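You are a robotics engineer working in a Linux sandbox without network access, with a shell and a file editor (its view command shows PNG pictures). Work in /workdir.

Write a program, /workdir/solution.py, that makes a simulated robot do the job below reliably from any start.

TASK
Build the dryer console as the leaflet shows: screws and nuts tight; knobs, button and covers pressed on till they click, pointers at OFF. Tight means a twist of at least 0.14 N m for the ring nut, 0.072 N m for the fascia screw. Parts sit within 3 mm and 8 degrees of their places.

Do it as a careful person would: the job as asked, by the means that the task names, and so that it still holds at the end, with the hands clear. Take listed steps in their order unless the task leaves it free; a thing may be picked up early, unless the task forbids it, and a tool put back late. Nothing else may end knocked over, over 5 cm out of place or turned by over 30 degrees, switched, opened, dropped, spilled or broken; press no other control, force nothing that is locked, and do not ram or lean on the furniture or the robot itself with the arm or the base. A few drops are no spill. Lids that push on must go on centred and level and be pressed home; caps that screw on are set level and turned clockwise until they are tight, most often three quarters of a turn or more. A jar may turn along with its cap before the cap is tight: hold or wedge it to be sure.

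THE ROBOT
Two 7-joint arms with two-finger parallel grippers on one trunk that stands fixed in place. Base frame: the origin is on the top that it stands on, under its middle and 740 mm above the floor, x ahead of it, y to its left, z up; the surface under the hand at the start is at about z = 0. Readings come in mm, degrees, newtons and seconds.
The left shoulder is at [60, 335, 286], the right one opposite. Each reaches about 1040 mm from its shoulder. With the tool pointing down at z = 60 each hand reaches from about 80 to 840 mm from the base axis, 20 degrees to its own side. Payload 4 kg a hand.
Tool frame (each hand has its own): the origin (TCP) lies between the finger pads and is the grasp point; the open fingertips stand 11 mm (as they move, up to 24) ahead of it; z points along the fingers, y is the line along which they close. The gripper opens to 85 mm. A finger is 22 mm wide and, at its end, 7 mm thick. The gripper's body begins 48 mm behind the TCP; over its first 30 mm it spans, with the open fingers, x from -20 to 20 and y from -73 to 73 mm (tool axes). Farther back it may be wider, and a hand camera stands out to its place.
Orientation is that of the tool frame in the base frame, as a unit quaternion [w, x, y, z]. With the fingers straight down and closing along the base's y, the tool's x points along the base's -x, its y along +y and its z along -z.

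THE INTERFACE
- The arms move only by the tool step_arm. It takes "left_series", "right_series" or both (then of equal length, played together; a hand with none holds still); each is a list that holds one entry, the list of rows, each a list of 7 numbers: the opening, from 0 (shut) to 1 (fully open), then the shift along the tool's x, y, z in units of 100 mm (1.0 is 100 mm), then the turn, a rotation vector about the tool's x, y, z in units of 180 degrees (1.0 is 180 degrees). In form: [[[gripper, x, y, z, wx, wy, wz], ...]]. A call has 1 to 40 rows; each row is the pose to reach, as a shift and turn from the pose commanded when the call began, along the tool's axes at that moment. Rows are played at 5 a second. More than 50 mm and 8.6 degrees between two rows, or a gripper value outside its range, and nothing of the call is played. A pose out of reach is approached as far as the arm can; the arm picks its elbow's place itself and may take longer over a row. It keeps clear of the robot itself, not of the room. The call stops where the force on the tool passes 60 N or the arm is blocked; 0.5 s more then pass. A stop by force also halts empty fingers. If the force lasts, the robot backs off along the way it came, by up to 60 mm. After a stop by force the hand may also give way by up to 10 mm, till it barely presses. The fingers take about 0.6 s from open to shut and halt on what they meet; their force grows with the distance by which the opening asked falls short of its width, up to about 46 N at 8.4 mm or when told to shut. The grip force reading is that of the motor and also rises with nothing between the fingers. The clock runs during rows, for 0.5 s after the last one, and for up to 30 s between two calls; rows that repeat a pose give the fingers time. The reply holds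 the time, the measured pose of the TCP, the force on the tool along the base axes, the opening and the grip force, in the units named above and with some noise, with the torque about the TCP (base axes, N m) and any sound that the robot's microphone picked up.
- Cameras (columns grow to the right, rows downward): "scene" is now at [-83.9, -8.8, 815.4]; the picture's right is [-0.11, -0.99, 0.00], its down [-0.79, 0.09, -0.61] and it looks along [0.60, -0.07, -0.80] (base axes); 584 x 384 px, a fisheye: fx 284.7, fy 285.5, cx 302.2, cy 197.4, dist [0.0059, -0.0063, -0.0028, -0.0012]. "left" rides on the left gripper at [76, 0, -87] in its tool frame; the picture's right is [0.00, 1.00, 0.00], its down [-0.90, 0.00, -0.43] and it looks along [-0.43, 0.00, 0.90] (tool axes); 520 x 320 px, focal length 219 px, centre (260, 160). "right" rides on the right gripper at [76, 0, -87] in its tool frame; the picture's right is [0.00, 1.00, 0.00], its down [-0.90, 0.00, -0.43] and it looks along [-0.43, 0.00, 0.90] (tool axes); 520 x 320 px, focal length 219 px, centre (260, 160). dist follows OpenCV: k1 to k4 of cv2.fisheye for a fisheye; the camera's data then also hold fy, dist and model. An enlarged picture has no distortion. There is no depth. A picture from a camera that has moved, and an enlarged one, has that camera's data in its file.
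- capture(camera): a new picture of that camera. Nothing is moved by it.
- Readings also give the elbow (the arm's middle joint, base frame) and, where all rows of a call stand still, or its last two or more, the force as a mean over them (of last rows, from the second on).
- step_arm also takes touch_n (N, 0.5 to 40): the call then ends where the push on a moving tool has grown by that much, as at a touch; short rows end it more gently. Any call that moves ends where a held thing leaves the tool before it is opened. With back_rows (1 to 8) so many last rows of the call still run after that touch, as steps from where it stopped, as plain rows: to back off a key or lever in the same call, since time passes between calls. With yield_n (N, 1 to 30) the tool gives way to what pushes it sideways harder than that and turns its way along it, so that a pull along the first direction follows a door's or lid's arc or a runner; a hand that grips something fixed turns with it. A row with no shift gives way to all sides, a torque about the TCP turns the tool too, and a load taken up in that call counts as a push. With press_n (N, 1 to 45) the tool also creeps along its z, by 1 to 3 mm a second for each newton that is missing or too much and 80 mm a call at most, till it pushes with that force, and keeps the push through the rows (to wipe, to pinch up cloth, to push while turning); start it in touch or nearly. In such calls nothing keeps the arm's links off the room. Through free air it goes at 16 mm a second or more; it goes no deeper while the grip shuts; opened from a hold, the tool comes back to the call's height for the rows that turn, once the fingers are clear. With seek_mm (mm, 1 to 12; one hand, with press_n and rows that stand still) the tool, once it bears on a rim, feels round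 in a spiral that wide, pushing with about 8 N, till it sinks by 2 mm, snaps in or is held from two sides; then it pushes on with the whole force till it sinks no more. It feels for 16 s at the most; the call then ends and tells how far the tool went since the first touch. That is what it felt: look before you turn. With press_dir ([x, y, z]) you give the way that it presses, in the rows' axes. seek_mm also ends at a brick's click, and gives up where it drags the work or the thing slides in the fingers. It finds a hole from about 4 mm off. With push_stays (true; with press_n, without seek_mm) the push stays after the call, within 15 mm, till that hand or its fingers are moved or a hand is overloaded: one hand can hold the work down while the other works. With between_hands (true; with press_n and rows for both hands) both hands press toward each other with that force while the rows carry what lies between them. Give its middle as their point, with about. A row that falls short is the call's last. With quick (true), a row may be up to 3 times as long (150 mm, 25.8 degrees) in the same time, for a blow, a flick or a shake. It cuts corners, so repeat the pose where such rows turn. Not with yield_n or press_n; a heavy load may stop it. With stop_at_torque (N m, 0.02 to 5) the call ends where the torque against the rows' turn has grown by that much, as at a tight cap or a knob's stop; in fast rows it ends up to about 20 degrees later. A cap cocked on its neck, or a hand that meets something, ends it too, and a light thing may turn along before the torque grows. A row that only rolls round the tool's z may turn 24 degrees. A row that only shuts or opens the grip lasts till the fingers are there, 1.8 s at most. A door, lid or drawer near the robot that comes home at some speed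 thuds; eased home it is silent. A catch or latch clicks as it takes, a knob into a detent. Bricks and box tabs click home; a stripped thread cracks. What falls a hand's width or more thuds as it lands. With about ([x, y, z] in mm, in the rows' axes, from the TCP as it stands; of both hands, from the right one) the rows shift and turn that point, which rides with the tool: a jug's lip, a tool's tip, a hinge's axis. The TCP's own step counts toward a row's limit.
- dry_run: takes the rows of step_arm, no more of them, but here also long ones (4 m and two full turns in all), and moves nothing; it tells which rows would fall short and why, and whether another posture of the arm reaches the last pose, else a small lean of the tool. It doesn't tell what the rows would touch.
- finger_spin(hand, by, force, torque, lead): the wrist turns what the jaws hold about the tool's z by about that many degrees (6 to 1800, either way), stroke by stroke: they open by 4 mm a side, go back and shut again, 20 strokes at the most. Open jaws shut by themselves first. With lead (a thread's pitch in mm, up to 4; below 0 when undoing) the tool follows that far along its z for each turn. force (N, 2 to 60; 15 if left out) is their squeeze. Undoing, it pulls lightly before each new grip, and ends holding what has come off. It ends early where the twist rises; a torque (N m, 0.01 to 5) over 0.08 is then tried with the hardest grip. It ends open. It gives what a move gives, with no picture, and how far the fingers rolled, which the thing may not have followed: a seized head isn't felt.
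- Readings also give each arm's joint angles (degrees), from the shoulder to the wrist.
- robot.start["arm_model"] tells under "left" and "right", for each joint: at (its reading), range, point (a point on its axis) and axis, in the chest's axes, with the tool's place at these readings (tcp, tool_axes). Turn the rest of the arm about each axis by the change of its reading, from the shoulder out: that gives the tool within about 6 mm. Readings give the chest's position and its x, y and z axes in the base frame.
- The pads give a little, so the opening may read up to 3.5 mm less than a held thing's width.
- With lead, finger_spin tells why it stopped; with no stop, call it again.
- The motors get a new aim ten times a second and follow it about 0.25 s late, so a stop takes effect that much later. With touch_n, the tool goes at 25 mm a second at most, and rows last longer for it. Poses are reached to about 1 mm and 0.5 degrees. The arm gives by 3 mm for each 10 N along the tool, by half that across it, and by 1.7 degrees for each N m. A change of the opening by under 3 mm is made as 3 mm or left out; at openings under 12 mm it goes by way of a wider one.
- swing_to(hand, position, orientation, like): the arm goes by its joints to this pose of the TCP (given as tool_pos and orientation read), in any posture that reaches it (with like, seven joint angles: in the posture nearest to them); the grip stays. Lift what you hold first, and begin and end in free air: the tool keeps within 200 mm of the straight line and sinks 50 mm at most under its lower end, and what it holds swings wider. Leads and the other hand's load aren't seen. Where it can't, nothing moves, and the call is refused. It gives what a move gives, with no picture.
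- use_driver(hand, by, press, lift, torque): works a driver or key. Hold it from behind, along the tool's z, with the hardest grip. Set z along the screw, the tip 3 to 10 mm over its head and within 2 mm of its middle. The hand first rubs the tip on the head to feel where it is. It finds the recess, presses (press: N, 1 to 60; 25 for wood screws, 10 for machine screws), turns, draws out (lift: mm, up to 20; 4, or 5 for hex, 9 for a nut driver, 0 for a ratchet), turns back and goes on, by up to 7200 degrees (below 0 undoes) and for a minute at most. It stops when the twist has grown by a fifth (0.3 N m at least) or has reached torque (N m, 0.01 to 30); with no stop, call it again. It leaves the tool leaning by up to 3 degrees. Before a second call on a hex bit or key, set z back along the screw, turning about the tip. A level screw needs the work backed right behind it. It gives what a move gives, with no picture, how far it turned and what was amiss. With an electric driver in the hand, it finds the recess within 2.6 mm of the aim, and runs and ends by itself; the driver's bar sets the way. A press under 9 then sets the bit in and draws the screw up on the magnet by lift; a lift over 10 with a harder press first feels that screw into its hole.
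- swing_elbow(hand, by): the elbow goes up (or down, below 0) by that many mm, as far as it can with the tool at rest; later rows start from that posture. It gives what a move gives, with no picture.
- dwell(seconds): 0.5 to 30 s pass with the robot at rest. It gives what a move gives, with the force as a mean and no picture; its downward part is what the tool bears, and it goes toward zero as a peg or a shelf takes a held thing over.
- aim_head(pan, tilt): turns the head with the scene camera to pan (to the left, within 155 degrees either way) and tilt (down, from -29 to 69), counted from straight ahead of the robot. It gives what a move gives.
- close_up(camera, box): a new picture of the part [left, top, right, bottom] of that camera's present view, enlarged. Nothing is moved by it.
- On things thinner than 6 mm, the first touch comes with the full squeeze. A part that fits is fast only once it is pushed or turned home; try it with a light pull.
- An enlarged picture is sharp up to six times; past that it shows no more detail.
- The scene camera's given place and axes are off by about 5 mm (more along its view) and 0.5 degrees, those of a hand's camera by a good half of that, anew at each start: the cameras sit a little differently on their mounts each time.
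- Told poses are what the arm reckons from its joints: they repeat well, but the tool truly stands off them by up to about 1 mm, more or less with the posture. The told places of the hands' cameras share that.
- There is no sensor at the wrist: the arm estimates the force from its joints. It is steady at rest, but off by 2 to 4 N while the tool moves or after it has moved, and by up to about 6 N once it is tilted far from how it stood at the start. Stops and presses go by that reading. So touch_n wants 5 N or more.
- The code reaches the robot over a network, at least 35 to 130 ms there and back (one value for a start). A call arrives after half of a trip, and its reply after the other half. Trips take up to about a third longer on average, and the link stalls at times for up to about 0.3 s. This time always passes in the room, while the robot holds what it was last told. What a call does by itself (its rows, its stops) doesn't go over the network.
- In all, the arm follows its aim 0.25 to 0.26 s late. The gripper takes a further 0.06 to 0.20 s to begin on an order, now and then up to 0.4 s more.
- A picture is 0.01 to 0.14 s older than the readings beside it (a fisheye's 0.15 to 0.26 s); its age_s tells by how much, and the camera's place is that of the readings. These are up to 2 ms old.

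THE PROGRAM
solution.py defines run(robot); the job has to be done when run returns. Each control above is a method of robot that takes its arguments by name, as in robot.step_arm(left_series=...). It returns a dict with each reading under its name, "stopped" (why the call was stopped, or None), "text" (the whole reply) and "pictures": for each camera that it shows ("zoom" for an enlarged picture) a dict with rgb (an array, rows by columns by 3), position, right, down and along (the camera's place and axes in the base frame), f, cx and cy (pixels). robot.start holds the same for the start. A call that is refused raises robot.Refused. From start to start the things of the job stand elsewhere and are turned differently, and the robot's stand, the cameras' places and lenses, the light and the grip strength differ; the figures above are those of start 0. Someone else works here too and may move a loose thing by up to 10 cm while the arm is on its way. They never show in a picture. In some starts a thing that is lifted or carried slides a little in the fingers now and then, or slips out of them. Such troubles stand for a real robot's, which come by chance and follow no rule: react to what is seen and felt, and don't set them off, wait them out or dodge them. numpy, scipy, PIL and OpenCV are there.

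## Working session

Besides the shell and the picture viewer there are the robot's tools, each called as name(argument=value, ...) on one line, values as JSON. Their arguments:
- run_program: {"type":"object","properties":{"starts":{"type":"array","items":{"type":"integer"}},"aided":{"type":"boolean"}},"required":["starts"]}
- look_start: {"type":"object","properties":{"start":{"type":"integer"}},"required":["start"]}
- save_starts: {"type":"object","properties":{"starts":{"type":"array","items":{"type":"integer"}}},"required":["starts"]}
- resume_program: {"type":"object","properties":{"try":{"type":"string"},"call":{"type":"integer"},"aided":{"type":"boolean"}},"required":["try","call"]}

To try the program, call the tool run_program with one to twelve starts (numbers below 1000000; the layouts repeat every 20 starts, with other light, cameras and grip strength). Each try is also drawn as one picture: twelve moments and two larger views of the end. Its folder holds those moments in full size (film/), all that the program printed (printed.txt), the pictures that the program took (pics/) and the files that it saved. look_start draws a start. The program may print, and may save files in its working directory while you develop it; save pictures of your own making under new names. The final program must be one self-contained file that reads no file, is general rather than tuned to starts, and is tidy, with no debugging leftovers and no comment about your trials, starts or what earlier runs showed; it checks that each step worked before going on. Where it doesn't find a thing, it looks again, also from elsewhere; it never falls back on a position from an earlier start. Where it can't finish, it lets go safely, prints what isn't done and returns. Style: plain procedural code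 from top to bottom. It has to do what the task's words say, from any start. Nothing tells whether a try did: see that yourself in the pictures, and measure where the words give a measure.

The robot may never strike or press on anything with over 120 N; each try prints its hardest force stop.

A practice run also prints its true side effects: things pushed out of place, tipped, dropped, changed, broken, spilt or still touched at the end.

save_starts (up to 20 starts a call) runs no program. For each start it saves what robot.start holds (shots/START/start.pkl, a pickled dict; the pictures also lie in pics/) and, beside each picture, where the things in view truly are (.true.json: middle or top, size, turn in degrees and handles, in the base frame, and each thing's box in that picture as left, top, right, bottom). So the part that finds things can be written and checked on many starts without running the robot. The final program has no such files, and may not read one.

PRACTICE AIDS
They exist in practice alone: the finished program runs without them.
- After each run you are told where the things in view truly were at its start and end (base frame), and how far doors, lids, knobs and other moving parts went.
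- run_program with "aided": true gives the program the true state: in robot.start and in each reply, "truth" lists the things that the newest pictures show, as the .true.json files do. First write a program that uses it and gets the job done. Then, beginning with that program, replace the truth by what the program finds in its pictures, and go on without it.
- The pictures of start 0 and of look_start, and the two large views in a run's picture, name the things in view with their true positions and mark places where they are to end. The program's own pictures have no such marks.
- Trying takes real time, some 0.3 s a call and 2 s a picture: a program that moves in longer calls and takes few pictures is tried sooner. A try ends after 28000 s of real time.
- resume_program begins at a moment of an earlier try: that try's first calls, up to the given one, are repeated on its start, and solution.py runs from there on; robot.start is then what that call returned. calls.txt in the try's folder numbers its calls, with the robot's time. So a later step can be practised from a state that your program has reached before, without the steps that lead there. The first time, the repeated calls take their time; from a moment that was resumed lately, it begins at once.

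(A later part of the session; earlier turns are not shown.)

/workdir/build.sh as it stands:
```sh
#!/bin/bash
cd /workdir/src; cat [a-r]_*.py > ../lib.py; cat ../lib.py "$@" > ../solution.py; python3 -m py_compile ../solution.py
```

```bash
cd /workdir && cat src/h_handle.py
```

```text
# ---------------------------------------------------------------- choosing a grip

HOVER = 45.                     # how far the hand stands back to look at what it is about to take
STAGE_X = (134, 70, 26)         # places on the fascia where a part can be left to be taken anew


def lying(part):
    return tilt_of(part["pose"]) > 45


def points_of(part):
    return carry(part["pose"], SHAPES[part["name"]]["edges"][:, :3])


def manners(part):
    """The manners in which a part can be handled, the best first."""
    name, how, tilt = part["name"], HANDLING[part["name"]], tilt_of(part["pose"])
    if not lying(part):
        goals = ["seat"] + ["fascia"] * (level_at(part["pose"][:3, 3]) < FASCIA_Z)
        crosswise = [how | dict(width=GIRTHS[name][0], yaws=(0, 180), rest=np.eye(4), goals=["tray"])] if name in GIRTHS else []
        return [manner | dict(lean=lean) for manner in [how | dict(goals=goals), *crosswise] for lean in LEANS]
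    if name == "fascia screw":
        return SCREW_ON_ITS_SIDE
    up, boxy, result = bearing(part["pose"][2]), SHAPES[name]["period"] > 0, []
    spins = (90 * round(up / 90) if boxy else up) + np.arange(0, 360 if tilt > 150 else 1, 90)
    for depth, (lean, by), spin in product((5, -6 if boxy else 2), RIGHTINGS, spins):
        before, after = (resting(name, turn(y=-angle) @ turn(z=-spin)) for angle in (tilt, max(0, tilt - by)))
        result.append(how | dict(width=GIRTHS.get(name, [how["width"]] * 2)[round(spin / 90) % 2], base=inverse(before), rest=after,
                                  tips=middle_of(name, before)[2] - depth, yaws=[180 * (lean > 0)], lean=lean, goals=["tray"]))
    return result


def lowest(pose, width):
    """The height of the fingertips' lowest point."""
    points = hand_points(width)
    return carry(pose, points[points[:, 2] > 0])[:, 2].min()


def grips(how, aside):
    """The poses that a part can have in the tool frame, with the fingertips above the floor that it stands on."""
    grasp = shift(z=how["tips"] + 5) @ DOWN @ turn(y=how["lean"]) @ shift(aside, 0, 5 - tip_length(how["width"]))
    lift = max(0., .7 - lowest(grasp, how["width"]))
    return [inverse(how["base"] @ turn(z=yaw) @ raised(grasp, lift)) for yaw in how["yaws"] if lift < 2.3]


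def squared(part, target, held):
    """The target, turned as far as the part allows so that the fingers close along the console."""
    if part["name"] in KEYED or lying(part):
        return target
    return target @ turn(z=90 - yaw_of(inverse(held) @ DOWN))


def free_spots(part):
    """The places on each tray that have the most room round them."""
    obstacles = [thing for thing in things(but=part) if thing[1] is not SHAPES["switch tray"]]
    rings = [ring(r, 14, step=12.)[:, :3] for r in (0.1, 30, 60)]
    spots = [carry(PLACE[tray], list(product((-40, 0, 40), range(-105, 106, 35), [TRAY_Z]))) for tray in TRAYS.values() if tray in PLACE]
    return [spot for group in spots for spot in sorted(group, key=lambda spot: sum(clearance(spot + points, obstacles) for points in rings))[-3:]]


def choices(part, how, seat):
    """Where a part can go next, in the housing's frame and the best first, with the heights of mouth and stop there."""
    if "tray" in how["goals"]:
        return [([inverse(PLACE["housing"]) @ upright(spot, yaw) @ how["rest"] for spot in free_spots(part) for yaw in range(0, 360, 30)], 0., 0.)]
    seats = [[seat]]
    if lying(part):
        seats = [[shift(x, 0, seat[2, 3]) @ turn(z=bearing([x, 0]) + yaw) for yaw in range(-50, 51, 10)]
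                 for x in sorted({seat[0, 3], SCREW_X})]
    stages = [shift(x, 0, FASCIA_Z) @ (LYING_SCREW if lying(part) else np.eye(4)) for x in STAGE_X if not WANTED["fascia"]]
    return [(group, how["mouth"], how["stop"]) for group in seats if "seat" in how["goals"]] \
        + [([stage], 0., 0.) for stage in stages if "fascia" in how["goals"] and apart(PLACE["housing"] @ stage, part["pose"]) > 20]


def room_at(pose, width, floor, obstacles):
    """The hand's clearance at a pose; the floor that its fingertips work on doesn't count."""
    points = carry(pose, hand_points(width))
    near = np.linalg.norm(points[:, :2] - pose[:2, 3], axis=1) < 70
    points[near, 2] = np.maximum(points[near, 2], floor + 5)
    return clearance(points, obstacles + [(np.eye(4), TABLE)])


def rate(part, way, strict):
    """The cost of a way to take a part and set it down; not a number if it can't be done so."""
    hand, width = way["hand"], way["width"]
    pick, on_housing = part["pose"] @ inverse(way["held"]), raised(way["target"] @ inverse(way["held"]), way["stop"])
    place = PLACE["housing"] @ on_housing
    if strict and not lying(part) and max(awkwardness(hand, pick), awkwardness(hand, place)) > 130:
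        return np.nan
    if any(pose[2, 0] < -.75 or tilt_of(pose @ DOWN) > 80 for pose in (pick, place)):
        return np.nan
    if "tray" in way["goals"]:
        if lowest(place, width) < TRAY_Z + .5:
            return np.nan
    elif lowest(on_housing, width) < FASCIA_Z * (not WANTED["fascia"]) or (lies_over(place) and on_housing[0, 3] * SIDE[hand] < 0):
        return np.nan
    lifted = [at_least(pose, SWING_LEVEL) for pose in (pick, place) if pose is place or lies_over(pose)]
    poses = [pick, place, *lifted] + [at_ease(hand, pose[:3, 3]) for pose in lifted if lies_over(pose)]
    spare = min(slack(hand, pose) - 8 * lies_over(pose) for pose in poses)
    if spare < 0:
        return np.nan
    floor = 0. if WANTED["fascia"] else level_at(place[:3, 3])
    room = room_at(place, width + 8, floor, things(but=part)) + 2 * (not lies_over(place))
    if room < (2.5 if strict else .5):
        return np.nan
    stretch = sum(np.linalg.norm(pose[:2, 3] - SHOULDER[hand][:2]) for pose in (pick, place))
    return awkwardness(hand, pick) + (-8 * min(spare, 20) if lies_over(place) else awkwardness(hand, place) / 2) \
        + stretch / 2 - 15 * (min(way["room"], 9) + min(room, 9)) - 60 * is_near(hand, hover_for(part, way))


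def best_way(part, how, seat):
    """The best way to take a part toward its seat in one manner, if there is any; it varies from failure to failure."""
    floor, obstacles = min(level_at(part["pose"][:3, 3]), points_of(part)[:, 2].min() + 5), things(but=part)
    groups = [[how | dict(held=held, span=span, room=room_at(part["pose"] @ inverse(held), span, floor, obstacles))
               for held in grips(how, aside)] for span, aside in product((how["width"] + 12, how["width"] + 6), how["asides"])]
    if not any(grip["room"] > .5 for group in groups for grip in group):
        return None
    for strict, (targets, mouth, stop), group in product((True, False), choices(part, how, seat), groups):
        ways = [dict(grip, hand=hand, target=squared(part, target, grip["held"]), mouth=mouth, stop=stop)
                for hand, grip, target in product(HANDS, group, targets) if grip["room"] > (2.5 if strict else .5)]
        costs = np.array([rate(part, way, strict) for way in ways])
        if not np.isnan(costs).all():
            whims = np.random.default_rng(failures(part)).normal(0, 60 * (failures(part) > 0), len(ways))
            return ways[np.nanargmin(costs + whims)]
    return None


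def plan(part, seat):
    """The way to take a part in the best manner that is free, or in a later one where that has failed twice."""
    ways = list(islice(filter(None, (best_way(part, how, seat) for how in manners(part))), max(1, failures(part))))
    return ways[-1] if ways else None


# ---------------------------------------------------------------- taking and setting down

def hover_for(part, way):
    return part["pose"] @ inverse(way["held"]) @ shift(z=-HOVER)


def approach(robot, part, seat):
    """Brings a hand over a part and looks at it from there. Returns the way to take it."""
    way = plan(part, seat)
    for _ in range(4):
        if way is None:
            if not failures(part):
                break
            drag_clear(robot, part, seat)
            way = plan(part, seat)
            continue
        expected = part["pose"]
        travel(robot, way["hand"], hover_for(part, way), way["span"])
        see_part(robot, way["hand"], part)
        if tilt_of(part["pose"]) < 2.5:
            part["pose"] = settled(part["name"], part["pose"])
        earlier, way = way, plan(part, seat)
        if way and is_near(way["hand"], hover_for(part, way)):
            return way
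        if apart(expected, part["pose"]) < 2.5 and angle_between(expected, part["pose"]) < 8:
            return earlier
    lose(part, part["pose"][:3, 3])
    raise Mishap("no grip on it is free")


def top_of(part):
    points = points_of(part)
    return shift(*points[points[:, 2] > points[:, 2].max() - SHAPES[part["name"]]["size"] / 8].mean(0))


def way_out(part, seat):
    """A shift that takes a hemmed-in part toward the open, if possible to where a grip on it is free."""
    pose, obstacles, points = part["pose"], things(but=part), points_of(part) + [0, 0, 3]
    steps = np.vstack([ring(length, 0, step=length / 2)[:, :3] for length in (25, 13, 8)])
    rooms = np.array([[clearance(points + share * step, obstacles) for share in (0, .2, .5, 1)] for step in steps])
    for index in np.argsort(-rooms.sum(1), kind="stable"):
        part["pose"] = shift(*steps[index]) @ pose
        free = rooms[index].min() > min(rooms[index, 0], 0) - 2.5 and plan(part, seat)
        part["pose"] = pose
        if free:
            return shift(*steps[index])
    return shift(*steps[rooms.sum(1).argmax()])


def drag_clear(robot, part, seat):
    """Draws a part that lies hemmed in toward the open, with the shut fingertips on its top."""
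    obstacles, points, stroke = things(but=part), points_of(part) + [0, 0, 3], way_out(part, seat)

    def ease(choice):
        hand, pose = choice[0], top_of(part) @ choice[1]
        return min(min(slack(hand, at), room_at(at, 0, 0., obstacles), 4) for at in (pose, stroke @ pose)) - awkwardness(hand, pose) / 300

    touches = [turn(z=yaw) @ DOWN @ shift(z=-tip_length(0)) for yaw in ALL_ROUND]
    hand, touch = max(product(HANDS, touches), key=ease)
    if ease((hand, touch)) < -2 or (clearance(points, obstacles) > 15 and not lying(part)):
        return
    travel(robot, hand, raised(top_of(part) @ touch, HOVER), min(15 + SHAPES[part["name"]]["size"], 70))
    see_part(robot, hand, part)
    if plan(part, seat):
        return
    move(robot, hand, raised(top_of(part) @ touch, 12), grip=0, rest=2)
    feel_down(robot, hand, top_of(part) @ touch, 12.)
    move(robot, hand, raised(tool(hand), -2.5), raised(stroke @ tool(hand), -2.5), step=4.)
    move(robot, hand, raised(tool(hand), 6), step=3.)
    move(robot, hand, raised(tool(hand), HOVER), grip=20)
    part["pose"] = stroke @ part["pose"]
    see_part(robot, hand, part)


def feel_down(robot, hand, goal, beyond=0.):
    """Goes gently down to a pose or somewhat beyond. Returns how far above that pose the hand ends."""
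    move(robot, hand, raised(goal, -beyond), touch_n=7)
    return tool(hand)[2, 3] - goal[2, 3]


def take(robot, part, way):
    """Grips a part. Returns its pose in the tool frame."""
    hand, name, grasp = way["hand"], part["name"], part["pose"] @ inverse(way["held"])
    move(robot, hand, grasp @ shift(z=-min(SHAPES[name]["face"] - way["tips"] + 6, 20) - 15 * lies_over(grasp)), grip=way["span"])
    if feel_down(robot, hand, grasp, 1.3 if name == "fascia" else 3.5 * (way["tips"] < 2)) > (7 if "tray" in way["goals"] else 3):
        raise Mishap("the fingers came down on something")
    least, most = (way["width"] - 2, way["width"] + 2) if way["mouth"] else (2.5, way["width"] + 5)
    for width in sorted({max(least - 7, 0), 0}, reverse=True):
        if not least < set_grip(robot, hand, width) < most:
            set_grip(robot, hand, way["span"], 2)
            raise Mishap("the fingers didn't close on it")
    held = way["held"].copy()
    held[[0, 2], 3] = (inverse(tool(hand)) @ part["pose"])[[0, 2], 3]
    return held


def comes_free(robot, hand, idle):
    """Lifts a gripped part a little, and sets it back if the console hangs on it; idle is the force on the empty hand."""
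    grasp = tool(hand)
    move(robot, hand, raised(grasp, 10), step=5., rest=2)
    free = idle - READINGS[hand + "_force"][2] < 5
    if not free:
        move(robot, hand, grasp, step=3.)
    return free


def line_up(robot, hand, name, held, target, mouth):
    """Brings a held part down over its target, looking at both on the way. Returns its pose in the tool frame.
    The fascia hides the housing under it, so it is first held to one side."""
    stations = [shift(0, -85, mouth + 24)] * (name == "fascia") + [shift(z=mouth + 24), shift(z=max(mouth, 2) + 4)]
    for attempt in range(3):
        for station in stations:
            goal = PLACE["housing"] @ station @ target @ inverse(held)
            point = raised(PLACE["housing"] @ target, station[2, 3] + 5)[:3, 3]
            if station is not stations[-1]:
                travel(robot, hand, goal)
            elif feel_down(robot, hand, goal) > 2.5:
                break
            if name == "fascia" and station is not stations[0]:
                held = see_held(look(robot, hand, point, 110), name, held)
                continue
            held, seen = see_both(robot, hand, name, held, point)
            if not seen and (mouth or not attempt):
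                break
        else:
            return held
        survey(robot, hand, *viewpoint_for(point)[1:] if attempt else (tool(hand)[0, 3] - 40, tool(hand)[1, 3]))
    raise Mishap("it can't be lined up")


def wiggle(robot, hand):
    """Rubs a held part round on what it has caught on."""
    turns = np.radians(np.arange(0, 1080, 60))
    play(robot, hand, [shift(2 * np.cos(a), 2 * np.sin(a), 1.) @ turn(z=.5 * np.sin(2.4 * a)) for a in turns] + [np.eye(4)])


def lower(robot, hand, name, held, goal, depth):
    """Lowers a held part to its goal, which lies that deep in its mouth; where it catches, it is tried a little to each side."""
    radii, inside = ((.6, 1.3), KNOB_BORE - 3) if name == "control knob" else ((1.2, 2.2), depth - 3)
    tries = [(0, 0, 0)] + [(r * np.cos(a), r * np.sin(a), r * np.sin(2.4 * a) * min(1, 60 / SHAPES[name]["size"]))
                           for r in radii for a in np.radians([180, 0, 270, 90, 225, 45, 135, 315])]
    gaps = [depth]
    for x, y, yaw in tries:
        aim = shift(x, y) @ shift(*goal[:3, 3]) @ turn(z=yaw) @ shift(*-goal[:3, 3]) @ goal @ inverse(held)
        move(robot, hand, raised(aim, gaps[-1] + 2.5))
        gap = feel_down(robot, hand, aim, 3.)
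        if name == "fascia" and 1.5 < gap < 7:
            wiggle(robot, hand)
            gap = feel_down(robot, hand, aim, 3.)
        if name == "fascia screw" and 0 < depth and gap < 3:
            feel_down(robot, hand, aim, 2.)
            held = see_pushed_back(robot, hand, name, held)
            gap = (tool(hand) @ held)[2, 3] - goal[2, 3]
        gaps.append(gap)
        goes_no_deeper = sum(other < inside for other in gaps) >= (8 if name == "fascia" else 4) and gap < min(gaps) + .7
        if gap < 2.2 or not depth or goes_no_deeper:
            return
        move(robot, hand, raised(tool(hand), 2.5))
    raise Mishap("it doesn't go into its place")


def ease_off(robot, hand):
    """Takes the hand's push off what it has set down."""
    push = READINGS[hand + "_force"][2]
    if push > 4:
        play(robot, hand, [inverse(tool(hand)) @ raised(tool(hand), .2 * push)])


def stand_screw(robot, hand, held, target):
    """Stands a held screw in the fascia's hole, and draws that hole over the thread with it."""
    mouth, stop = HANDLING["fascia screw"]["mouth"], HANDLING["fascia screw"]["stop"]
    offset = see_fascia_offset(robot, hand, held, target)
    lower(robot, hand, "fascia screw", held, shift(*offset, stop) @ PLACE["housing"] @ target, mouth - stop)
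    if np.linalg.norm(offset) > 1.2:
        ease_off(robot, hand)
        over_thread = shift(*-offset) @ tool(hand)
        move(robot, hand, raised(tool(hand), 1.), raised(over_thread, 1.), step=1.)
        feel_down(robot, hand, over_thread, 1.5)


def release(robot, hand):
    ease_off(robot, hand)
    set_grip(robot, hand, opening(hand) + 8, 3)
    move(robot, hand, raised(tool(hand), 6), raised(tool(hand), HOVER))


def put_back(robot, hand, part, held):
    """Sets a held part down where it was taken, or else where the hand is."""
    try:
        if not holding(hand):
            raise Mishap("it has been dropped")
        move(robot, hand, at_least(tool(hand), SWING_LEVEL))
        travel(robot, hand, at_least(part["pose"] @ inverse(held), SWING_LEVEL))
    except (Mishap, robot.Refused):
        lose(part, tool(hand)[:3, 3])
    if holding(hand):
        feel_down(robot, hand, tool(hand), tool(hand)[2, 3])
        release(robot, hand)


def bring(robot, part, seat):
    """Takes a part and sets it on its seat, or on a place from which it can go there next."""
    name, way = part["name"], approach(robot, part, seat)
    hand, target, mouth, stop = way["hand"], way["target"], way["mouth"], way["stop"]
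    idle = READINGS[hand + "_force"][2]
    held = take(robot, part, way)
    if not WANTED["fascia"] and apart(part["pose"], PLACE["housing"] @ seat) < 10 and not comes_free(robot, hand, idle):
        part["pose"] = PLACE["housing"] @ seat
        return release(robot, hand)
    try:
        if "tray" in way["goals"]:
            travel(robot, hand, raised(PLACE["housing"] @ target @ inverse(held), 25))
            feel_down(robot, hand, tool(hand), 35.)
            release(robot, hand)
            return lose(part, (PLACE["housing"] @ target)[:3, 3])
        held = line_up(robot, hand, name, held, target, mouth)
        if name == "fascia screw" and mouth:
            stand_screw(robot, hand, held, target)
        else:
            lower(robot, hand, name, held, raised(PLACE["housing"] @ target, stop), mouth - stop)
    except (Mishap, robot.Refused):
        put_back(robot, hand, part, held)
        raise
    release(robot, hand)
    part["pose"] = raised(PLACE["housing"] @ target, stop)
    see_part(robot, hand, part, tab_hidden=True)


def is_on(part, seat):
    """Whether a part stands on its seat, as far down as it goes by itself."""
    name, offset = part["name"], inverse(PLACE["housing"] @ seat) @ part["pose"]
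    true_turn = abs(wrap(yaw_of(offset), 360 if name in KEYED else SHAPES[name]["period"] or 1)) < (4.5 if name == "control knob" else 7)
    return np.linalg.norm(offset[:2, 3]) < 2.5 and offset[2, 3] < HANDLING[name]["stop"] + 3 and tilt_of(offset) < 7 and true_turn


# ---------------------------------------------------------------- making parts fast

def hand_over(robot, part, height, width):
    """Brings the nearest hand that reaches a part over it, with its wrist in the middle of its range. Returns that hand."""
    point = carry(part["pose"], [0, 0, height + tip_length(width)])
    hands = [hand for hand in HANDS if slack(hand, at_ease(hand, point)) > 0]
    if not hands:
        raise Trouble(f"the {part['name']} is out of reach")
    hand = min(hands, key=lambda hand: apart(tool(hand), part["pose"]))
    travel(robot, hand, at_ease(hand, point), width)
    return hand


def run_down(robot, hand, width):
    """Spins a loose screw or nut down its thread with a light grip."""
    angles = [*range(-24, -121, -24), *range(-120, 121, 24), *range(120, -1, -24)]
    grips = [width + 10] * 5 + [width - 2.5] * 11 + [width + 10] * 6
    for _ in range(8):
        play(robot, hand, [turn(z=angle) for angle in angles], grips)


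def tighten(robot, part, seat):
    """Turns a screw or nut with the fingertips until the twist says that it is tight and it is seen to be down."""
    name, width = part["name"], HANDLING[part["name"]]["width"]
    torque, pitch = {"fascia screw": (.1, .8), "ring nut": (.2, 1.)}[name]
    tight = False
    for _ in range(8):
        hand = hand_over(robot, part, 45, width + 10)
        see_part(robot, hand, part)
        if not is_on(part, seat):
            raise Mishap("it has left its seat")
        loose = (inverse(PLACE["housing"] @ seat) @ part["pose"])[2, 3] > 2.5
        if tight and not loose:
            return
        grasp = hand_pose([*part["pose"][:2, 3], FASCIA_Z + tip_length(width)], hand_terms(hand, tool(hand))[3])
        move(robot, hand, raised(grasp, 14))
        if feel_down(robot, hand, grasp, 4.) > 3:
            raise Mishap("the fingers came down on something")
        move(robot, hand, raised(tool(hand), 1.))
        if loose:
            run_down(robot, hand, width)
        for _ in range(5):
            reply = note(robot.finger_spin(hand=hand, by=720, force=15, torque=torque, lead=pitch))
            GRIP[hand] = opening(hand)
            if reply["stopped"]:
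                break
        tight = "twist" in (reply["stopped"] or "")
        part["pose"] = PLACE["housing"] @ seat
    raise Mishap("it doesn't get tight")


def push_home(robot, hand, home):
    """Pushes ever harder on what is under the shut fingertips. Returns whether it clicks, and whether it is down."""
    move(robot, hand, raised(home, 10))
    gap = feel_down(robot, hand, home, 3.)
    for pushes in range(1, 16):
        reply = play(robot, hand, [shift(z=2.5)] * 2)
        clicked, gap = "snap" in str(reply.get("heard")), min(gap, tool(hand)[2, 3] - home[2, 3])
        if clicked or reply["stopped"] or READINGS[hand + "_force"][2] > 47:
            break
    play(robot, hand, [shift(z=-2.5 * row) for row in range(2, pushes + 6, 2)])
    return clicked, clicked or gap < 1.2


def press(robot, part, seat):
    """Presses a part on until it clicks, or is felt and seen to have clicked before. One that has caught is rubbed
    into place; a cover is else set on anew."""
    top = {"control knob": 26., "start button": 13., "end cover": 22.}[part["name"]]
    hand = hand_over(robot, part, top + 25, 0)
    home = hand_pose(carry(PLACE["housing"] @ seat, [0, 0, top + tip_length(0)]), yaw_of(PLACE["housing"]) + 90)
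    clicked, down = push_home(robot, hand, home)
    if not down:
        feel_down(robot, hand, home)
        wiggle(robot, hand)
        clicked, down = push_home(robot, hand, home)
    move(robot, hand, raised(home, 35), grip=50)
    if clicked:
        return
    if down:
        part["pose"] = PLACE["housing"] @ seat
    see_part(robot, hand, part)
    if not down and part["name"] == "end cover":
        bring(robot, part, seat)
    if not (down and is_on(part, seat)):
        raise Mishap("it hasn't clicked on")
```

```bash
cd /workdir && ./build.sh && cp solution.py old/solution052.py && rm -rf old/src052 && cp -r src old/src052 && grep -n -i "open(\|truth\|imwrite\|pickle\|start [0-9]\|trial\|debug" solution.py; md5sum solution.py
```

```text
c8ef3dd5bd9e2d4a091a0d24c4bdb0b0  solution.py
```

run_program(starts=[201,207,213,124,125,126,127,128,129,130,131,132])

```text
start 201: the program ran to its end; ended at 1202 s after 588 calls; force stops 0; side effects: none; picture: runs/053_start201/film.png
truly, at the start (base frame, mm): console housing middle [502.0, -161.0, 17.0], turned 89.0 degrees; timer switch middle [593.0, -564.0, 32.0], turned 90.0 degrees; heat switch middle [521.0, -564.0, 32.0], turned 90.0 degrees; signal switch middle [665.0, -564.0, 32.0], turned 90.0 degrees; buzzer middle [668.0, -479.0, 17.0], turned 90.0 degrees; time display middle [593.0, -479.0, 21.0], turned 90.0 degrees; start switch middle [524.0, -479.0, 26.0], turned 90.0 degrees; console fascia middle [640.0, -166.0, 19.0], turned 80.0 degrees; ring nut middle [685.0, 224.0, 8.0], turned 91.0 degrees; control knob middle [686.0, 167.0, 17.0], turned 91.0 degrees; ring nut middle [619.0, 223.0, 8.0], turned 91.0 degrees; control knob middle [620.0, 166.0, 17.0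], turned 91.0 degrees; ring nut middle [553.0, 222.0, 8.0], turned 91.0 degrees; control knob middle [554.0, 165.0, 17.0], turned 91.0 degrees; start button middle [445.0, 158.0, 11.0], turned -141.0 degrees; end cover middle [435.0, -561.0, 15.0], turned 90.0 degrees
truly, at the end (base frame, mm): console housing middle [498.0, -160.0, 17.0], turned 89.0 degrees; time display middle [497.0, -52.0, 22.0], turned 89.0 degrees; console fascia middle [497.0, -159.0, 36.0], turned 89.0 degrees; ring nut middle [495.0, -315.0, 42.0], turned 84.0 degrees; control knob middle [497.0, -242.0, 53.0], turned 87.0 degrees; ring nut middle [498.0, -169.0, 42.0], turned 109.0 degrees; control knob middle [495.0, -315.0, 53.0], turned 88.0 degrees; ring nut middle [497.0, -242.0, 42.0], turned 83.0 degrees; control knob middle [498.0, -169.0, 53.0], turned 87.0 degrees; start button middle [502.0, 8.0, 47.0], turned -81.0 degrees; fascia screw middle [503.0, 52.0, 35.0], turned 33.0 degrees; end cover middle [494.0, -372.0, 37.0], turned 89.0 degrees; end cover middle [503.0, 52.0, 37.0], turned 88.0 degrees; console screwdriver middle [580.0, 284.0, 19.0], turned -180.0 degrees; teal towel middle [367.0, 409.0, 20.0], its own corners [[447.0, 426.0, 3.0], [342.0, 334.0, 4.0], [232.0, 433.0, 3.0], [431.0, 509.0, 5.0]], 31% lying open; knob tray middle [560.0, 226.0, 9.0], turned 90.0 degrees
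heat switch: it isn't where it was; trying again
The console is built.

start 207: the program ran to its end; ended at 1176 s after 580 calls; force stops 0; side effects: none; picture: runs/053_start207/film.png
truly, at the start (base frame, mm): console housing middle [466.0, -126.0, 17.0], turned 87.0 degrees; timer switch middle [596.0, -512.0, 32.0], turned 93.0 degrees; heat switch middle [524.0, -516.0, 32.0], turned 93.0 degrees; buzzer middle [666.0, -423.0, 17.0], turned 93.0 degrees; time display middle [591.0, -427.0, 21.0], turned 93.0 degrees; start switch middle [522.0, -431.0, 26.0], turned 93.0 degrees; console fascia middle [613.0, -123.0, 19.0], turned 96.0 degrees; ring nut middle [640.0, 249.0, 8.0], turned 89.0 degrees; control knob middle [639.0, 192.0, 17.0], turned 89.0 degrees; ring nut middle [574.0, 251.0, 8.0], turned 89.0 degrees; control knob middle [573.0, 194.0, 17.0], turned 89.0 degrees; ring nut middle [508.0, 252.0, 8.0], turned 89.0 degrees; control knob middle [507.0, 195.0, 17.0], turned 89.0 degrees; start button middle [434.0, 259.0, 11.0], turned 94.0 degrees; fascia screw middle [436.0, 204.0, 8.0], turned -132.0 degrees; end cover middle [438.0, -518.0, 15.0], turned 93.0 degrees
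truly, at the end (base frame, mm): console housing middle [467.0, -125.0, 17.0], turned 87.0 degrees; timer switch middle [456.0, -279.0, 33.0], turned 87.0 degrees; heat switch middle [459.0, -207.0, 33.0], turned 86.0 degrees; signal switch middle [463.0, -134.0, 33.0], turned 86.0 degrees; time display middle [469.0, -17.0, 22.0], turned 87.0 degrees; start switch middle [476.0, 42.0, 27.0], turned 87.0 degrees; console fascia middle [466.0, -124.0, 36.0], turned 87.0 degrees; ring nut middle [462.0, -207.0, 42.0], turned 81.0 degrees; control knob middle [458.0, -280.0, 53.0], turned 89.0 degrees; ring nut middle [466.0, -134.0, 42.0], turned 93.0 degrees; control knob middle [462.0, -207.0, 53.0], turned 87.0 degrees; ring nut middle [459.0, -279.0, 42.0], turned 35.0 degrees; control knob middle [466.0, -134.0, 53.0], turned 88.0 degrees; start button middle [476.0, 42.0, 47.0], turned 106.0 degrees; fascia screw middle [478.0, 87.0, 35.0], turned 46.0 degrees; end cover middle [478.0, 87.0, 37.0], turned 87.0 degrees
heat switch: it isn't where it was; trying again
The console is built.

start 213: the program ran to its end; ended at 1122 s after 545 calls; force stops 0; side effects: none; picture: runs/053_start213/film.png
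truly, at the start (base frame, mm): console housing middle [530.0, -250.0, 17.0], turned 88.0 degrees; timer switch middle [645.0, -651.0, 32.0], turned 92.0 degrees; heat switch middle [573.0, -653.0, 32.0], turned 92.0 degrees; signal switch middle [717.0, -649.0, 32.0], turned 92.0 degrees; buzzer middle [717.0, -564.0, 17.0], turned 92.0 degrees; time display middle [642.0, -566.0, 21.0], turned 92.0 degrees; start switch middle [573.0, -568.0, 26.0], turned 92.0 degrees; console fascia middle [665.0, -247.0, 19.0], turned 86.0 degrees; ring nut middle [671.0, 100.0, 8.0], turned 92.0 degrees; control knob middle [673.0, 43.0, 17.0], turned 92.0 degrees; ring nut middle [605.0, 98.0, 8.0], turned 92.0 degrees; control knob middle [607.0, 41.0, 17.0], turned 92.0 degrees; ring nut middle [539.0, 96.0, 8.0], turned 92.0 degrees; control knob middle [541.0, 39.0, 17.0], turned 92.0 degrees; start button middle [465.0, 109.0, 11.0], turned -112.0 degrees; end cover middle [487.0, -653.0, 15.0], turned 92.0 degrees
truly, at the end (base frame, mm): console housing middle [529.0, -250.0, 17.0], turned 88.0 degrees; time display middle [530.0, -142.0, 22.0], turned 88.0 degrees; console fascia middle [528.0, -249.0, 36.0], turned 88.0 degrees; ring nut middle [529.0, -259.0, 42.0], turned 76.0 degrees; control knob middle [524.0, -405.0, 53.0], turned 91.0 degrees; ring nut middle [526.0, -332.0, 42.0], turned 37.0 degrees; control knob middle [526.0, -332.0, 53.0], turned 89.0 degrees; ring nut middle [523.0, -405.0, 42.0], turned 38.0 degrees; control knob middle [529.0, -259.0, 53.0], turned 88.0 degrees; start button middle [536.0, -83.0, 47.0], turned -82.0 degrees; fascia screw middle [537.0, -38.0, 35.0], turned 67.0 degrees; end cover middle [537.0, -38.0, 37.0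], turned 88.0 degrees; fascia screw middle [521.0, -462.0, 35.0], turned 16.0 degrees; end cover middle [521.0, -462.0, 37.0], turned -92.0 degrees; teal towel middle [361.0, 316.0, 20.0], its own corners [[439.0, 336.0, 3.0], [338.0, 239.0, 4.0], [224.0, 335.0, 3.0], [420.0, 417.0, 5.0]], 31% lying open; console screwdriver middle [564.0, 158.0, 19.0], turned -178.0 degrees
The console is built.

start 124: the program ran to its end; ended at 1189 s after 583 calls; force stops 0; side effects: none; picture: runs/053_start124/film.png
truly, at the start (base frame, mm): console housing middle [470.0, -258.0, 17.0], turned 80.0 degrees; timer switch middle [590.0, -651.0, 32.0], turned 90.0 degrees; heat switch middle [518.0, -651.0, 32.0], turned 90.0 degrees; signal switch middle [662.0, -651.0, 32.0], turned 90.0 degrees; buzzer middle [664.0, -566.0, 17.0], turned 90.0 degrees; time display middle [589.0, -566.0, 21.0], turned 90.0 degrees; start switch middle [520.0, -566.0, 26.0], turned 90.0 degrees; console fascia middle [671.0, -253.0, 19.0], turned 98.0 degrees; ring nut middle [671.0, 91.0, 8.0], turned 88.0 degrees; control knob middle [669.0, 34.0, 17.0], turned 88.0 degrees; ring nut middle [605.0, 93.0, 8.0], turned 88.0 degrees; control knob middle [603.0, 36.0, 17.0], turned 88.0 degrees; ring nut middle [539.0, 96.0, 8.0], turned 88.0 degrees; control knob middle [537.0, 39.0, 17.0], turned 88.0 degrees; start button middle [472.0, 59.0, 11.0], turned -81.0 degrees; fascia screw middle [475.0, 95.0, 8.0], turned -60.0 degrees
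truly, at the end (base frame, mm): console housing middle [463.0, -254.0, 17.0], turned 79.0 degrees; time display middle [480.0, -147.0, 22.0], turned 79.0 degrees; console fascia middle [463.0, -253.0, 36.0], turned 79.0 degrees; ring nut middle [434.0, -406.0, 42.0], turned 71.0 degrees; control knob middle [434.0, -406.0, 53.0], turned 79.0 degrees; ring nut middle [448.0, -335.0, 42.0], turned 14.0 degrees; control knob middle [448.0, -335.0, 53.0], turned 78.0 degrees; ring nut middle [462.0, -263.0, 42.0], turned 18.0 degrees; control knob middle [462.0, -263.0, 53.0], turned 80.0 degrees; start button middle [495.0, -89.0, 47.0], turned -138.0 degrees; fascia screw middle [423.0, -462.0, 35.0], turned -145.0 degrees; end cover middle [503.0, -46.0, 37.0], turned 79.0 degrees; fascia screw middle [503.0, -46.0, 35.0], turned 65.0 degrees; end cover middle [423.0, -462.0, 37.0], turned 80.0 degrees; teal towel middle [371.0, 315.0, 20.0], its own corners [[450.0, 333.0, 3.0], [346.0, 240.0, 4.0], [235.0, 339.0, 3.0], [434.0, 415.0, 5.0]], 31% lying open; console screwdriver middle [568.0, 156.0, 19.0], turned 178.0 degrees
fascia: it slipped from the fingers; trying again
The console is built.

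start 125: the program ran to its end; ended at 1170 s after 567 calls; force stops 0; side effects: none; picture: runs/053_start125/film.png
truly, at the start (base frame, mm): console housing middle [530.0, -213.0, 17.0], turned 85.0 degrees; timer switch middle [563.0, -616.0, 32.0], turned 88.0 degrees; heat switch middle [491.0, -614.0, 32.0], turned 88.0 degrees; signal switch middle [635.0, -618.0, 32.0], turned 88.0 degrees; buzzer middle [641.0, -533.0, 17.0], turned 88.0 degrees; time display middle [566.0, -531.0, 21.0], turned 88.0 degrees; start switch middle [497.0, -529.0, 26.0], turned 88.0 degrees; console fascia middle [652.0, -243.0, 19.0], turned 81.0 degrees; ring nut middle [704.0, 146.0, 8.0], turned 90.0 degrees; control knob middle [704.0, 89.0, 17.0], turned 90.0 degrees; ring nut middle [638.0, 145.0, 8.0], turned 90.0 degrees; control knob middle [638.0, 88.0, 17.0], turned 90.0 degrees; ring nut middle [572.0, 145.0, 8.0], turned 90.0 degrees; control knob middle [572.0, 88.0, 17.0], turned 90.0 degrees; start button middle [488.0, 153.0, 11.0], turned 59.0 degrees; fascia screw middle [477.0, 83.0, 8.0], turned 0.0 degrees
truly, at the end (base frame, mm): console housing middle [527.0, -211.0, 17.0], turned 85.0 degrees; time display middle [533.0, -103.0, 22.0], turned 85.0 degrees; console fascia middle [526.0, -210.0, 36.0], turned 85.0 degrees; ring nut middle [526.0, -220.0, 42.0], turned 104.0 degrees; control knob middle [520.0, -293.0, 53.0], turned 85.0 degrees; ring nut middle [513.0, -366.0, 42.0], turned 80.0 degrees; control knob middle [513.0, -366.0, 53.0], turned 85.0 degrees; ring nut middle [519.0, -293.0, 42.0], turned 40.0 degrees; control knob middle [526.0, -220.0, 53.0], turned 86.0 degrees; start button middle [541.0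, -44.0, 47.0], turned 83.0 degrees; fascia screw middle [508.0, -422.0, 35.0], turned -138.0 degrees; end cover middle [508.0, -422.0, 37.0], turned 86.0 degrees; end cover middle [545.0, 0.0, 37.0], turned -95.0 degrees; teal towel middle [399.0, 363.0, 20.0], its own corners [[480.0, 375.0, 3.0], [369.0, 289.0, 4.0], [266.0, 396.0, 3.0], [469.0, 458.0, 5.0]], 31% lying open; console screwdriver middle [598.0, 206.0, 19.0], turned -180.0 degrees; knob tray middle [579.0, 148.0, 9.0], turned 90.0 degrees
The console is built.

start 126: the program ran to its end; ended at 1229 s after 573 calls; force stops 0; side effects: none; picture: runs/053_start126/film.png
truly, at the start (base frame, mm): console housing middle [503.0, -254.0, 17.0], turned 92.0 degrees; timer switch middle [599.0, -660.0, 32.0], turned 91.0 degrees; heat switch middle [527.0, -661.0, 32.0], turned 91.0 degrees; signal switch middle [671.0, -659.0, 32.0], turned 91.0 degrees; buzzer middle [673.0, -574.0, 17.0], turned 91.0 degrees; time display middle [598.0, -575.0, 21.0], turned 91.0 degrees; start switch middle [529.0, -575.0, 26.0], turned 91.0 degrees; console fascia middle [660.0, -247.0, 19.0], turned 97.0 degrees; ring nut middle [636.0, 119.0, 8.0], turned 89.0 degrees; control knob middle [635.0, 63.0, 17.0], turned 89.0 degrees; ring nut middle [570.0, 121.0, 8.0], turned 89.0 degrees; control knob middle [569.0, 64.0, 17.0], turned 89.0 degrees; ring nut middle [504.0, 122.0, 8.0], turned 89.0 degrees; control knob middle [503.0, 65.0, 17.0], turned 89.0 degrees; start button middle [440.0, 69.0, 11.0], turned 89.0 degrees; fascia screw middle [415.0, -43.0, 4.0], turned -37.0 degrees
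truly, at the end (base frame, mm): console housing middle [501.0, -253.0, 17.0], turned 92.0 degrees; time display middle [494.0, -146.0, 22.0], turned 92.0 degrees; console fascia middle [500.0, -254.0, 36.0], turned 92.0 degrees; ring nut middle [507.0, -408.0, 42.0], turned 72.0 degrees; control knob middle [507.0, -408.0, 53.0], turned 92.0 degrees; ring nut middle [502.0, -262.0, 42.0], turned 39.0 degrees; control knob middle [504.0, -335.0, 53.0], turned 93.0 degrees; ring nut middle [504.0, -335.0, 42.0], turned 44.0 degrees; control knob middle [502.0, -262.0, 53.0], turned 92.0 degrees; start button middle [496.0, -85.0, 47.0], turned 33.0 degrees; end cover middle [509.0, -465.0, 37.0], turned 92.0 degrees; fascia screw middle [494.0, -41.0, 35.0], turned 76.0 degrees; end cover middle [494.0, -41.0, 37.0], turned 90.0 degrees; teal towel middle [340.0, 308.0, 20.0], its own corners [[419.0, 329.0, 3.0], [318.0, 232.0, 4.0], [204.0, 327.0, 3.0], [400.0, 410.0, 5.0]], 31% lying open; console screwdriver middle [532.0, 183.0, 19.0], turned 179.0 degrees; knob tray middle [511.0, 125.0, 9.0], turned 89.0 degrees
signal switch: it isn't where it was; trying again
The console is built.

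start 127: the program ran to its end; ended at 1196 s after 559 calls; force stops 0; side effects: none; picture: runs/053_start127/film.png
truly, at the start (base frame, mm): console housing middle [466.0, -126.0, 17.0], turned 87.0 degrees; timer switch middle [596.0, -512.0, 32.0], turned 93.0 degrees; heat switch middle [524.0, -516.0, 32.0], turned 93.0 degrees; signal switch middle [668.0, -508.0, 32.0], turned 93.0 degrees; buzzer middle [666.0, -423.0, 17.0], turned 93.0 degrees; time display middle [591.0, -427.0, 21.0], turned 93.0 degrees; start switch middle [522.0, -431.0, 26.0], turned 93.0 degrees; console fascia middle [613.0, -123.0, 19.0], turned 96.0 degrees; ring nut middle [640.0, 249.0, 8.0], turned 89.0 degrees; control knob middle [639.0, 192.0, 17.0], turned 89.0 degrees; ring nut middle [574.0, 251.0, 8.0], turned 89.0 degrees; control knob middle [573.0, 194.0, 17.0], turned 89.0 degrees; ring nut middle [508.0, 252.0, 8.0], turned 89.0 degrees; control knob middle [507.0, 195.0, 17.0], turned 89.0 degrees; start button middle [434.0, 259.0, 11.0], turned 94.0 degrees; fascia screw middle [436.0, 204.0, 8.0], turned -132.0 degrees
truly, at the end (base frame, mm): console housing middle [468.0, -125.0, 17.0], turned 86.0 degrees; time display middle [473.0, -17.0, 22.0], turned 86.0 degrees; console fascia middle [468.0, -126.0, 36.0], turned 86.0 degrees; ring nut middle [468.0, -134.0, 42.0], turned 75.0 degrees; control knob middle [463.0, -207.0, 53.0], turned 87.0 degrees; ring nut middle [463.0, -207.0, 42.0], turned 60.0 degrees; control knob middle [458.0, -280.0, 53.0], turned 87.0 degrees; ring nut middle [458.0, -280.0, 42.0], turned 63.0 degrees; control knob middle [468.0, -134.0, 53.0], turned 87.0 degrees; start button middle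 [480.0, 42.0, 47.0], turned 103.0 degrees; fascia screw middle [454.0, -336.0, 35.0], turned -109.0 degrees; end cover middle [483.0, 87.0, 37.0], turned 85.0 degrees; end cover middle [454.0, -336.0, 37.0], turned 84.0 degrees; console screwdriver middle [536.0, 312.0, 19.0], turned 179.0 degrees; knob tray middle [515.0, 255.0, 9.0], turned 89.0 degrees; teal towel middle [313.0, 446.0, 20.0], its own corners [[391.0, 468.0, 3.0], [292.0, 369.0, 4.0], [176.0, 463.0, 3.0], [371.0, 549.0, 5.0]], 31% lying open
The console is built.

start 128: the program ran to its end; ended at 1159 s after 538 calls; force stops 0; side effects: none; picture: runs/053_start128/film.png
truly, at the start (base frame, mm): console housing middle [498.0, -133.0, 17.0], turned 91.0 degrees; timer switch middle [594.0, -521.0, 32.0], turned 93.0 degrees; heat switch middle [522.0, -524.0, 32.0], turned 93.0 degrees; buzzer middle [665.0, -433.0, 17.0], turned 93.0 degrees; time display middle [590.0, -436.0, 21.0], turned 93.0 degrees; start switch middle [521.0, -439.0, 26.0], turned 93.0 degrees; console fascia middle [644.0, -132.0, 19.0], turned 92.0 degrees; ring nut middle [617.0, 260.0, 8.0], turned 95.0 degrees; control knob middle [622.0, 203.0, 17.0], turned 95.0 degrees; ring nut middle [551.0, 255.0, 8.0], turned 95.0 degrees; control knob middle [556.0, 198.0, 17.0], turned 95.0 degrees; ring nut middle [485.0, 249.0, 8.0], turned 95.0 degrees; control knob middle [490.0, 192.0, 17.0], turned 95.0 degrees; start button middle [378.0, 166.0, 11.0], turned 108.0 degrees; fascia screw middle [383.0, 98.0, 4.0], turned 50.0 degrees; end cover middle [436.0, -525.0, 15.0], turned 93.0 degrees
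truly, at the end (base frame, mm): console housing middle [492.0, -129.0, 17.0], turned 90.0 degrees; time display middle [489.0, -21.0, 22.0], turned 90.0 degrees; console fascia middle [491.0, -128.0, 36.0], turned 90.0 degrees; ring nut middle [493.0, -138.0, 42.0], turned 107.0 degrees; control knob middle [493.0, -211.0, 53.0], turned 90.0 degrees; ring nut middle [493.0, -211.0, 42.0], turned 101.0 degrees; control knob middle [493.0, -284.0, 53.0], turned 91.0 degrees; ring nut middle [493.0, -284.0, 42.0], turned 28.0 degrees; control knob middle [492.0, -138.0, 53.0], turned 91.0 degrees; start button middle [492.0, 39.0, 47.0], turned 3.0 degrees; end cover middle [491.0, 83.0, 37.0], turned 90.0 degrees; end cover middle [493.0, -341.0, 37.0], turned -90.0 degrees; console screwdriver middle [507.0, 312.0, 19.0], turned -175.0 degrees; knob tray middle [492.0, 253.0, 9.0], turned 95.0 degrees; teal towel middle [321.0, 440.0, 20.0], its own corners [[399.0, 461.0, 3.0], [299.0, 363.0, 4.0], [184.0, 458.0, 3.0], [379.0, 543.0, 5.0]], 31% lying open; switch tray middle [542.0, -478.0, 6.0], turned 93.0 degrees
The console is built.

start 129: the program ran to its end; ended at 1142 s after 549 calls; force stops 0; side effects: none; picture: runs/053_start129/film.png
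truly, at the start (base frame, mm): console housing middle [464.0, -285.0, 17.0], turned 93.0 degrees; timer switch middle [598.0, -673.0, 32.0], turned 92.0 degrees; heat switch middle [526.0, -675.0, 32.0], turned 92.0 degrees; signal switch middle [670.0, -671.0, 32.0], turned 92.0 degrees; buzzer middle [670.0, -586.0, 17.0], turned 92.0 degrees; time display middle [595.0, -588.0, 21.0], turned 92.0 degrees; start switch middle [526.0, -590.0, 26.0], turned 92.0 degrees; console fascia middle [631.0, -241.0, 19.0], turned 96.0 degrees; ring nut middle [650.0, 95.0, 8.0], turned 92.0 degrees; control knob middle [652.0, 38.0, 17.0], turned 92.0 degrees; ring nut middle [584.0, 93.0, 8.0], turned 92.0 degrees; control knob middle [586.0, 36.0, 17.0], turned 92.0 degrees; ring nut middle [518.0, 91.0, 8.0], turned 92.0 degrees; control knob middle [520.0, 34.0, 17.0], turned 92.0 degrees; start button middle [404.0, 17.0, 11.0], turned 97.0 degrees; end cover middle [440.0, -674.0, 15.0], turned 92.0 degrees
truly, at the end (base frame, mm): console housing middle [462.0, -279.0, 17.0], turned 93.0 degrees; timer switch middle [466.0, -434.0, 33.0], turned 92.0 degrees; heat switch middle [462.0, -361.0, 33.0], turned 92.0 degrees; signal switch middle [459.0, -289.0, 33.0], turned 91.0 degrees; time display middle [454.0, -172.0, 22.0], turned 93.0 degrees; start switch middle [455.0, -111.0, 27.0], turned 93.0 degrees; console fascia middle [461.0, -278.0, 36.0], turned 92.0 degrees; control knob middle [469.0, -434.0, 53.0], turned 92.0 degrees; control knob middle [462.0, -288.0, 53.0], turned 93.0 degrees; ring nut middle [462.0, -288.0, 42.0], turned 38.0 degrees; control knob middle [465.0, -361.0, 53.0], turned 93.0 degrees; start button middle [455.0, -111.0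, 47.0], turned -21.0 degrees; end cover middle [471.0, -491.0, 37.0], turned 92.0 degrees; end cover middle [453.0, -68.0, 37.0], turned 92.0 degrees; teal towel middle [341.0, 295.0, 20.0], its own corners [[420.0, 314.0, 3.0], [317.0, 219.0, 4.0], [205.0, 317.0, 3.0], [403.0, 395.0, 5.0]], 31% lying open; console screwdriver middle [543.0, 153.0, 19.0], turned -178.0 degrees
fascia screw: it isn't where it was; trying again
The console is built.

start 130: the program ran to its end; ended at 1216 s after 558 calls; force stops 0; side effects: none; picture: runs/053_start130/film.png
truly, at the start (base frame, mm): console housing middle [468.0, -112.0, 17.0], turned 97.0 degrees; timer switch middle [636.0, -495.0, 32.0], turned 95.0 degrees; heat switch middle [564.0, -502.0, 32.0], turned 95.0 degrees; signal switch middle [707.0, -488.0, 32.0], turned 95.0 degrees; buzzer middle [702.0, -403.0, 17.0], turned 95.0 degrees; time display middle [628.0, -410.0, 21.0], turned 95.0 degrees; start switch middle [559.0, -417.0, 26.0], turned 95.0 degrees; console fascia middle [663.0, -100.0, 19.0], turned 86.0 degrees; ring nut middle [636.0, 259.0, 8.0], turned 95.0 degrees; control knob middle [641.0, 202.0, 17.0], turned 95.0 degrees; ring nut middle [571.0, 253.0, 8.0], turned 95.0 degrees; control knob middle [575.0, 196.0, 17.0], turned 95.0 degrees; ring nut middle [505.0, 248.0, 8.0], turned 95.0 degrees; control knob middle [510.0, 191.0, 17.0], turned 95.0 degrees; start button middle [395.0, 227.0, 11.0], turned 106.0 degrees; fascia screw middle [273.0, 162.0, 4.0], turned 65.0 degrees
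truly, at the end (base frame, mm): console housing middle [466.0, -111.0, 17.0], turned 96.0 degrees; time display middle [451.0, -4.0, 22.0], turned 96.0 degrees; console fascia middle [465.0, -110.0, 36.0], turned 96.0 degrees; ring nut middle [466.0, -120.0, 42.0], turned 100.0 degrees; control knob middle [482.0, -265.0, 53.0], turned 98.0 degrees; ring nut middle [474.0, -192.0, 42.0], turned 98.0 degrees; control knob middle [474.0, -193.0, 53.0], turned 97.0 degrees; ring nut middle [482.0, -265.0, 42.0], turned 82.0 degrees; control knob middle [467.0, -120.0, 53.0], turned 96.0 degrees; start button middle [449.0, 56.0, 47.0], turned 127.0 degrees; end cover middle [444.0, 100.0, 37.0], turned 97.0 degrees; end cover middle [488.0, -322.0, 37.0], turned 95.0 degrees; console screwdriver middle [527.0, 311.0, 19.0], turned -175.0 degrees; knob tray middle [511.0, 251.0, 9.0], turned 95.0 degrees; switch tray middle [582.0, -455.0, 6.0], turned 95.0 degrees; teal towel middle [318.0, 450.0, 20.0], its own corners [[395.0, 475.0, 3.0], [300.0, 373.0, 4.0], [181.0, 462.0, 3.0], [372.0, 555.0, 5.0]], 31% lying open
end cover: the fingers didn't close on it; trying again
The console is built.

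start 131: the program ran to its end; ended at 1170 s after 538 calls; force stops 0; side effects: none; picture: runs/053_start131/film.png
truly, at the start (base frame, mm): console housing middle [469.0, -152.0, 17.0], turned 97.0 degrees; timer switch middle [595.0, -550.0, 32.0], turned 92.0 degrees; heat switch middle [524.0, -553.0, 32.0], turned 92.0 degrees; signal switch middle [667.0, -547.0, 32.0], turned 92.0 degrees; buzzer middle [667.0, -462.0, 17.0], turned 92.0 degrees; time display middle [592.0, -465.0, 21.0], turned 92.0 degrees; start switch middle [523.0, -468.0, 26.0], turned 92.0 degrees; console fascia middle [615.0, -139.0, 19.0], turned 85.0 degrees; ring nut middle [646.0, 200.0, 8.0], turned 89.0 degrees; control knob middle [645.0, 143.0, 17.0], turned 89.0 degrees; ring nut middle [580.0, 201.0, 8.0], turned 89.0 degrees; control knob middle [579.0, 144.0, 17.0], turned 89.0 degrees; ring nut middle [514.0, 201.0, 8.0], turned 89.0 degrees; control knob middle [513.0, 144.0, 17.0], turned 89.0 degrees; start button middle [442.0, 150.0, 11.0], turned 3.0 degrees; end cover middle [437.0, -553.0, 15.0], turned 92.0 degrees
truly, at the end (base frame, mm): console housing middle [463.0, -154.0, 17.0], turned 96.0 degrees; timer switch middle [476.0, -308.0, 33.0], turned 96.0 degrees; heat switch middle [468.0, -236.0, 33.0], turned 95.0 degrees; signal switch middle [461.0, -163.0, 33.0], turned 94.0 degrees; time display middle [449.0, -47.0, 22.0], turned 96.0 degrees; start switch middle [447.0, 13.0, 27.0], turned 96.0 degrees; console fascia middle [462.0, -153.0, 36.0], turned 96.0 degrees; control knob middle [472.0, -235.0, 53.0], turned 98.0 degrees; control knob middle [479.0, -308.0, 53.0], turned 97.0 degrees; ring nut middle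 [464.0, -163.0, 42.0], turned 29.0 degrees; control knob middle [464.0, -163.0, 53.0], turned 96.0 degrees; start button middle [447.0, 13.0, 47.0], turned 54.0 degrees; end cover middle [485.0, -365.0, 37.0], turned 96.0 degrees; end cover middle [442.0, 57.0, 37.0], turned 96.0 degrees; console screwdriver middle [542.0, 262.0, 19.0], turned 179.0 degrees; knob tray middle [521.0, 204.0, 9.0], turned 89.0 degrees
fascia screw: it isn't where it was; trying again
The console is built.

start 132: the program ran to its end; ended at 1254 s after 607 calls; force stops 0; side effects: none; picture: runs/053_start132/film.png
truly, at the start (base frame, mm): console housing middle [536.0, -218.0, 17.0], turned 100.0 degrees; timer switch middle [653.0, -593.0, 32.0], turned 96.0 degrees; heat switch middle [581.0, -601.0, 32.0], turned 96.0 degrees; signal switch middle [724.0, -585.0, 32.0], turned 96.0 degrees; buzzer middle [718.0, -500.0, 17.0], turned 96.0 degrees; time display middle [643.0, -509.0, 21.0], turned 96.0 degrees; start switch middle [575.0, -517.0, 26.0], turned 96.0 degrees; console fascia middle [671.0, -200.0, 19.0], turned 98.0 degrees; ring nut middle [656.0, 154.0, 8.0], turned 99.0 degrees; control knob middle [665.0, 98.0, 17.0], turned 99.0 degrees; ring nut middle [591.0, 143.0, 8.0], turned 99.0 degrees; control knob middle [600.0, 87.0, 17.0], turned 99.0 degrees; ring nut middle [526.0, 133.0, 8.0], turned 99.0 degrees; control knob middle [535.0, 76.0, 17.0], turned 99.0 degrees; start button middle [435.0, 55.0, 11.0], turned 147.0 degrees; end cover middle [496.0, -608.0, 15.0], turned 96.0 degrees
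truly, at the end (base frame, mm): console housing middle [533.0, -218.0, 17.0], turned 99.0 degrees; signal switch middle [532.0, -227.0, 33.0], turned 98.0 degrees; time display middle [513.0, -112.0, 22.0], turned 99.0 degrees; start switch middle [508.0, -52.0, 27.0], turned 99.0 degrees; console fascia middle [533.0, -217.0, 36.0], turned 99.0 degrees; control knob middle [557.0, -371.0, 53.0], turned 99.0 degrees; control knob middle [546.0, -299.0, 53.0], turned 100.0 degrees; ring nut middle [535.0, -227.0, 42.0], turned 52.0 degrees; control knob middle [535.0, -227.0, 53.0], turned 97.0 degrees; start button middle [508.0, -52.0, 47.0], turned 110.0 degrees; end cover middle [501.0, -9.0, 37.0], turned 99.0 degrees; fascia screw middle [566.0, -428.0, 35.0], turned -153.0 degrees; end cover middle [566.0, -428.0, 37.0], turned 99.0 degrees; console screwdriver middle [543.0, 197.0, 19.0], turned -171.0 degrees; teal towel middle [318.0, 348.0, 20.0], its own corners [[394.0, 374.0, 3.0], [301.0, 270.0, 4.0], [180.0, 357.0, 3.0], [369.0, 454.0, 5.0]], 31% lying open; knob tray middle [532.0, 137.0, 9.0], turned 99.0 degrees
signal switch: it slipped from the fingers; trying again
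fascia screw: it isn't where it was; trying again
The console is built.
```

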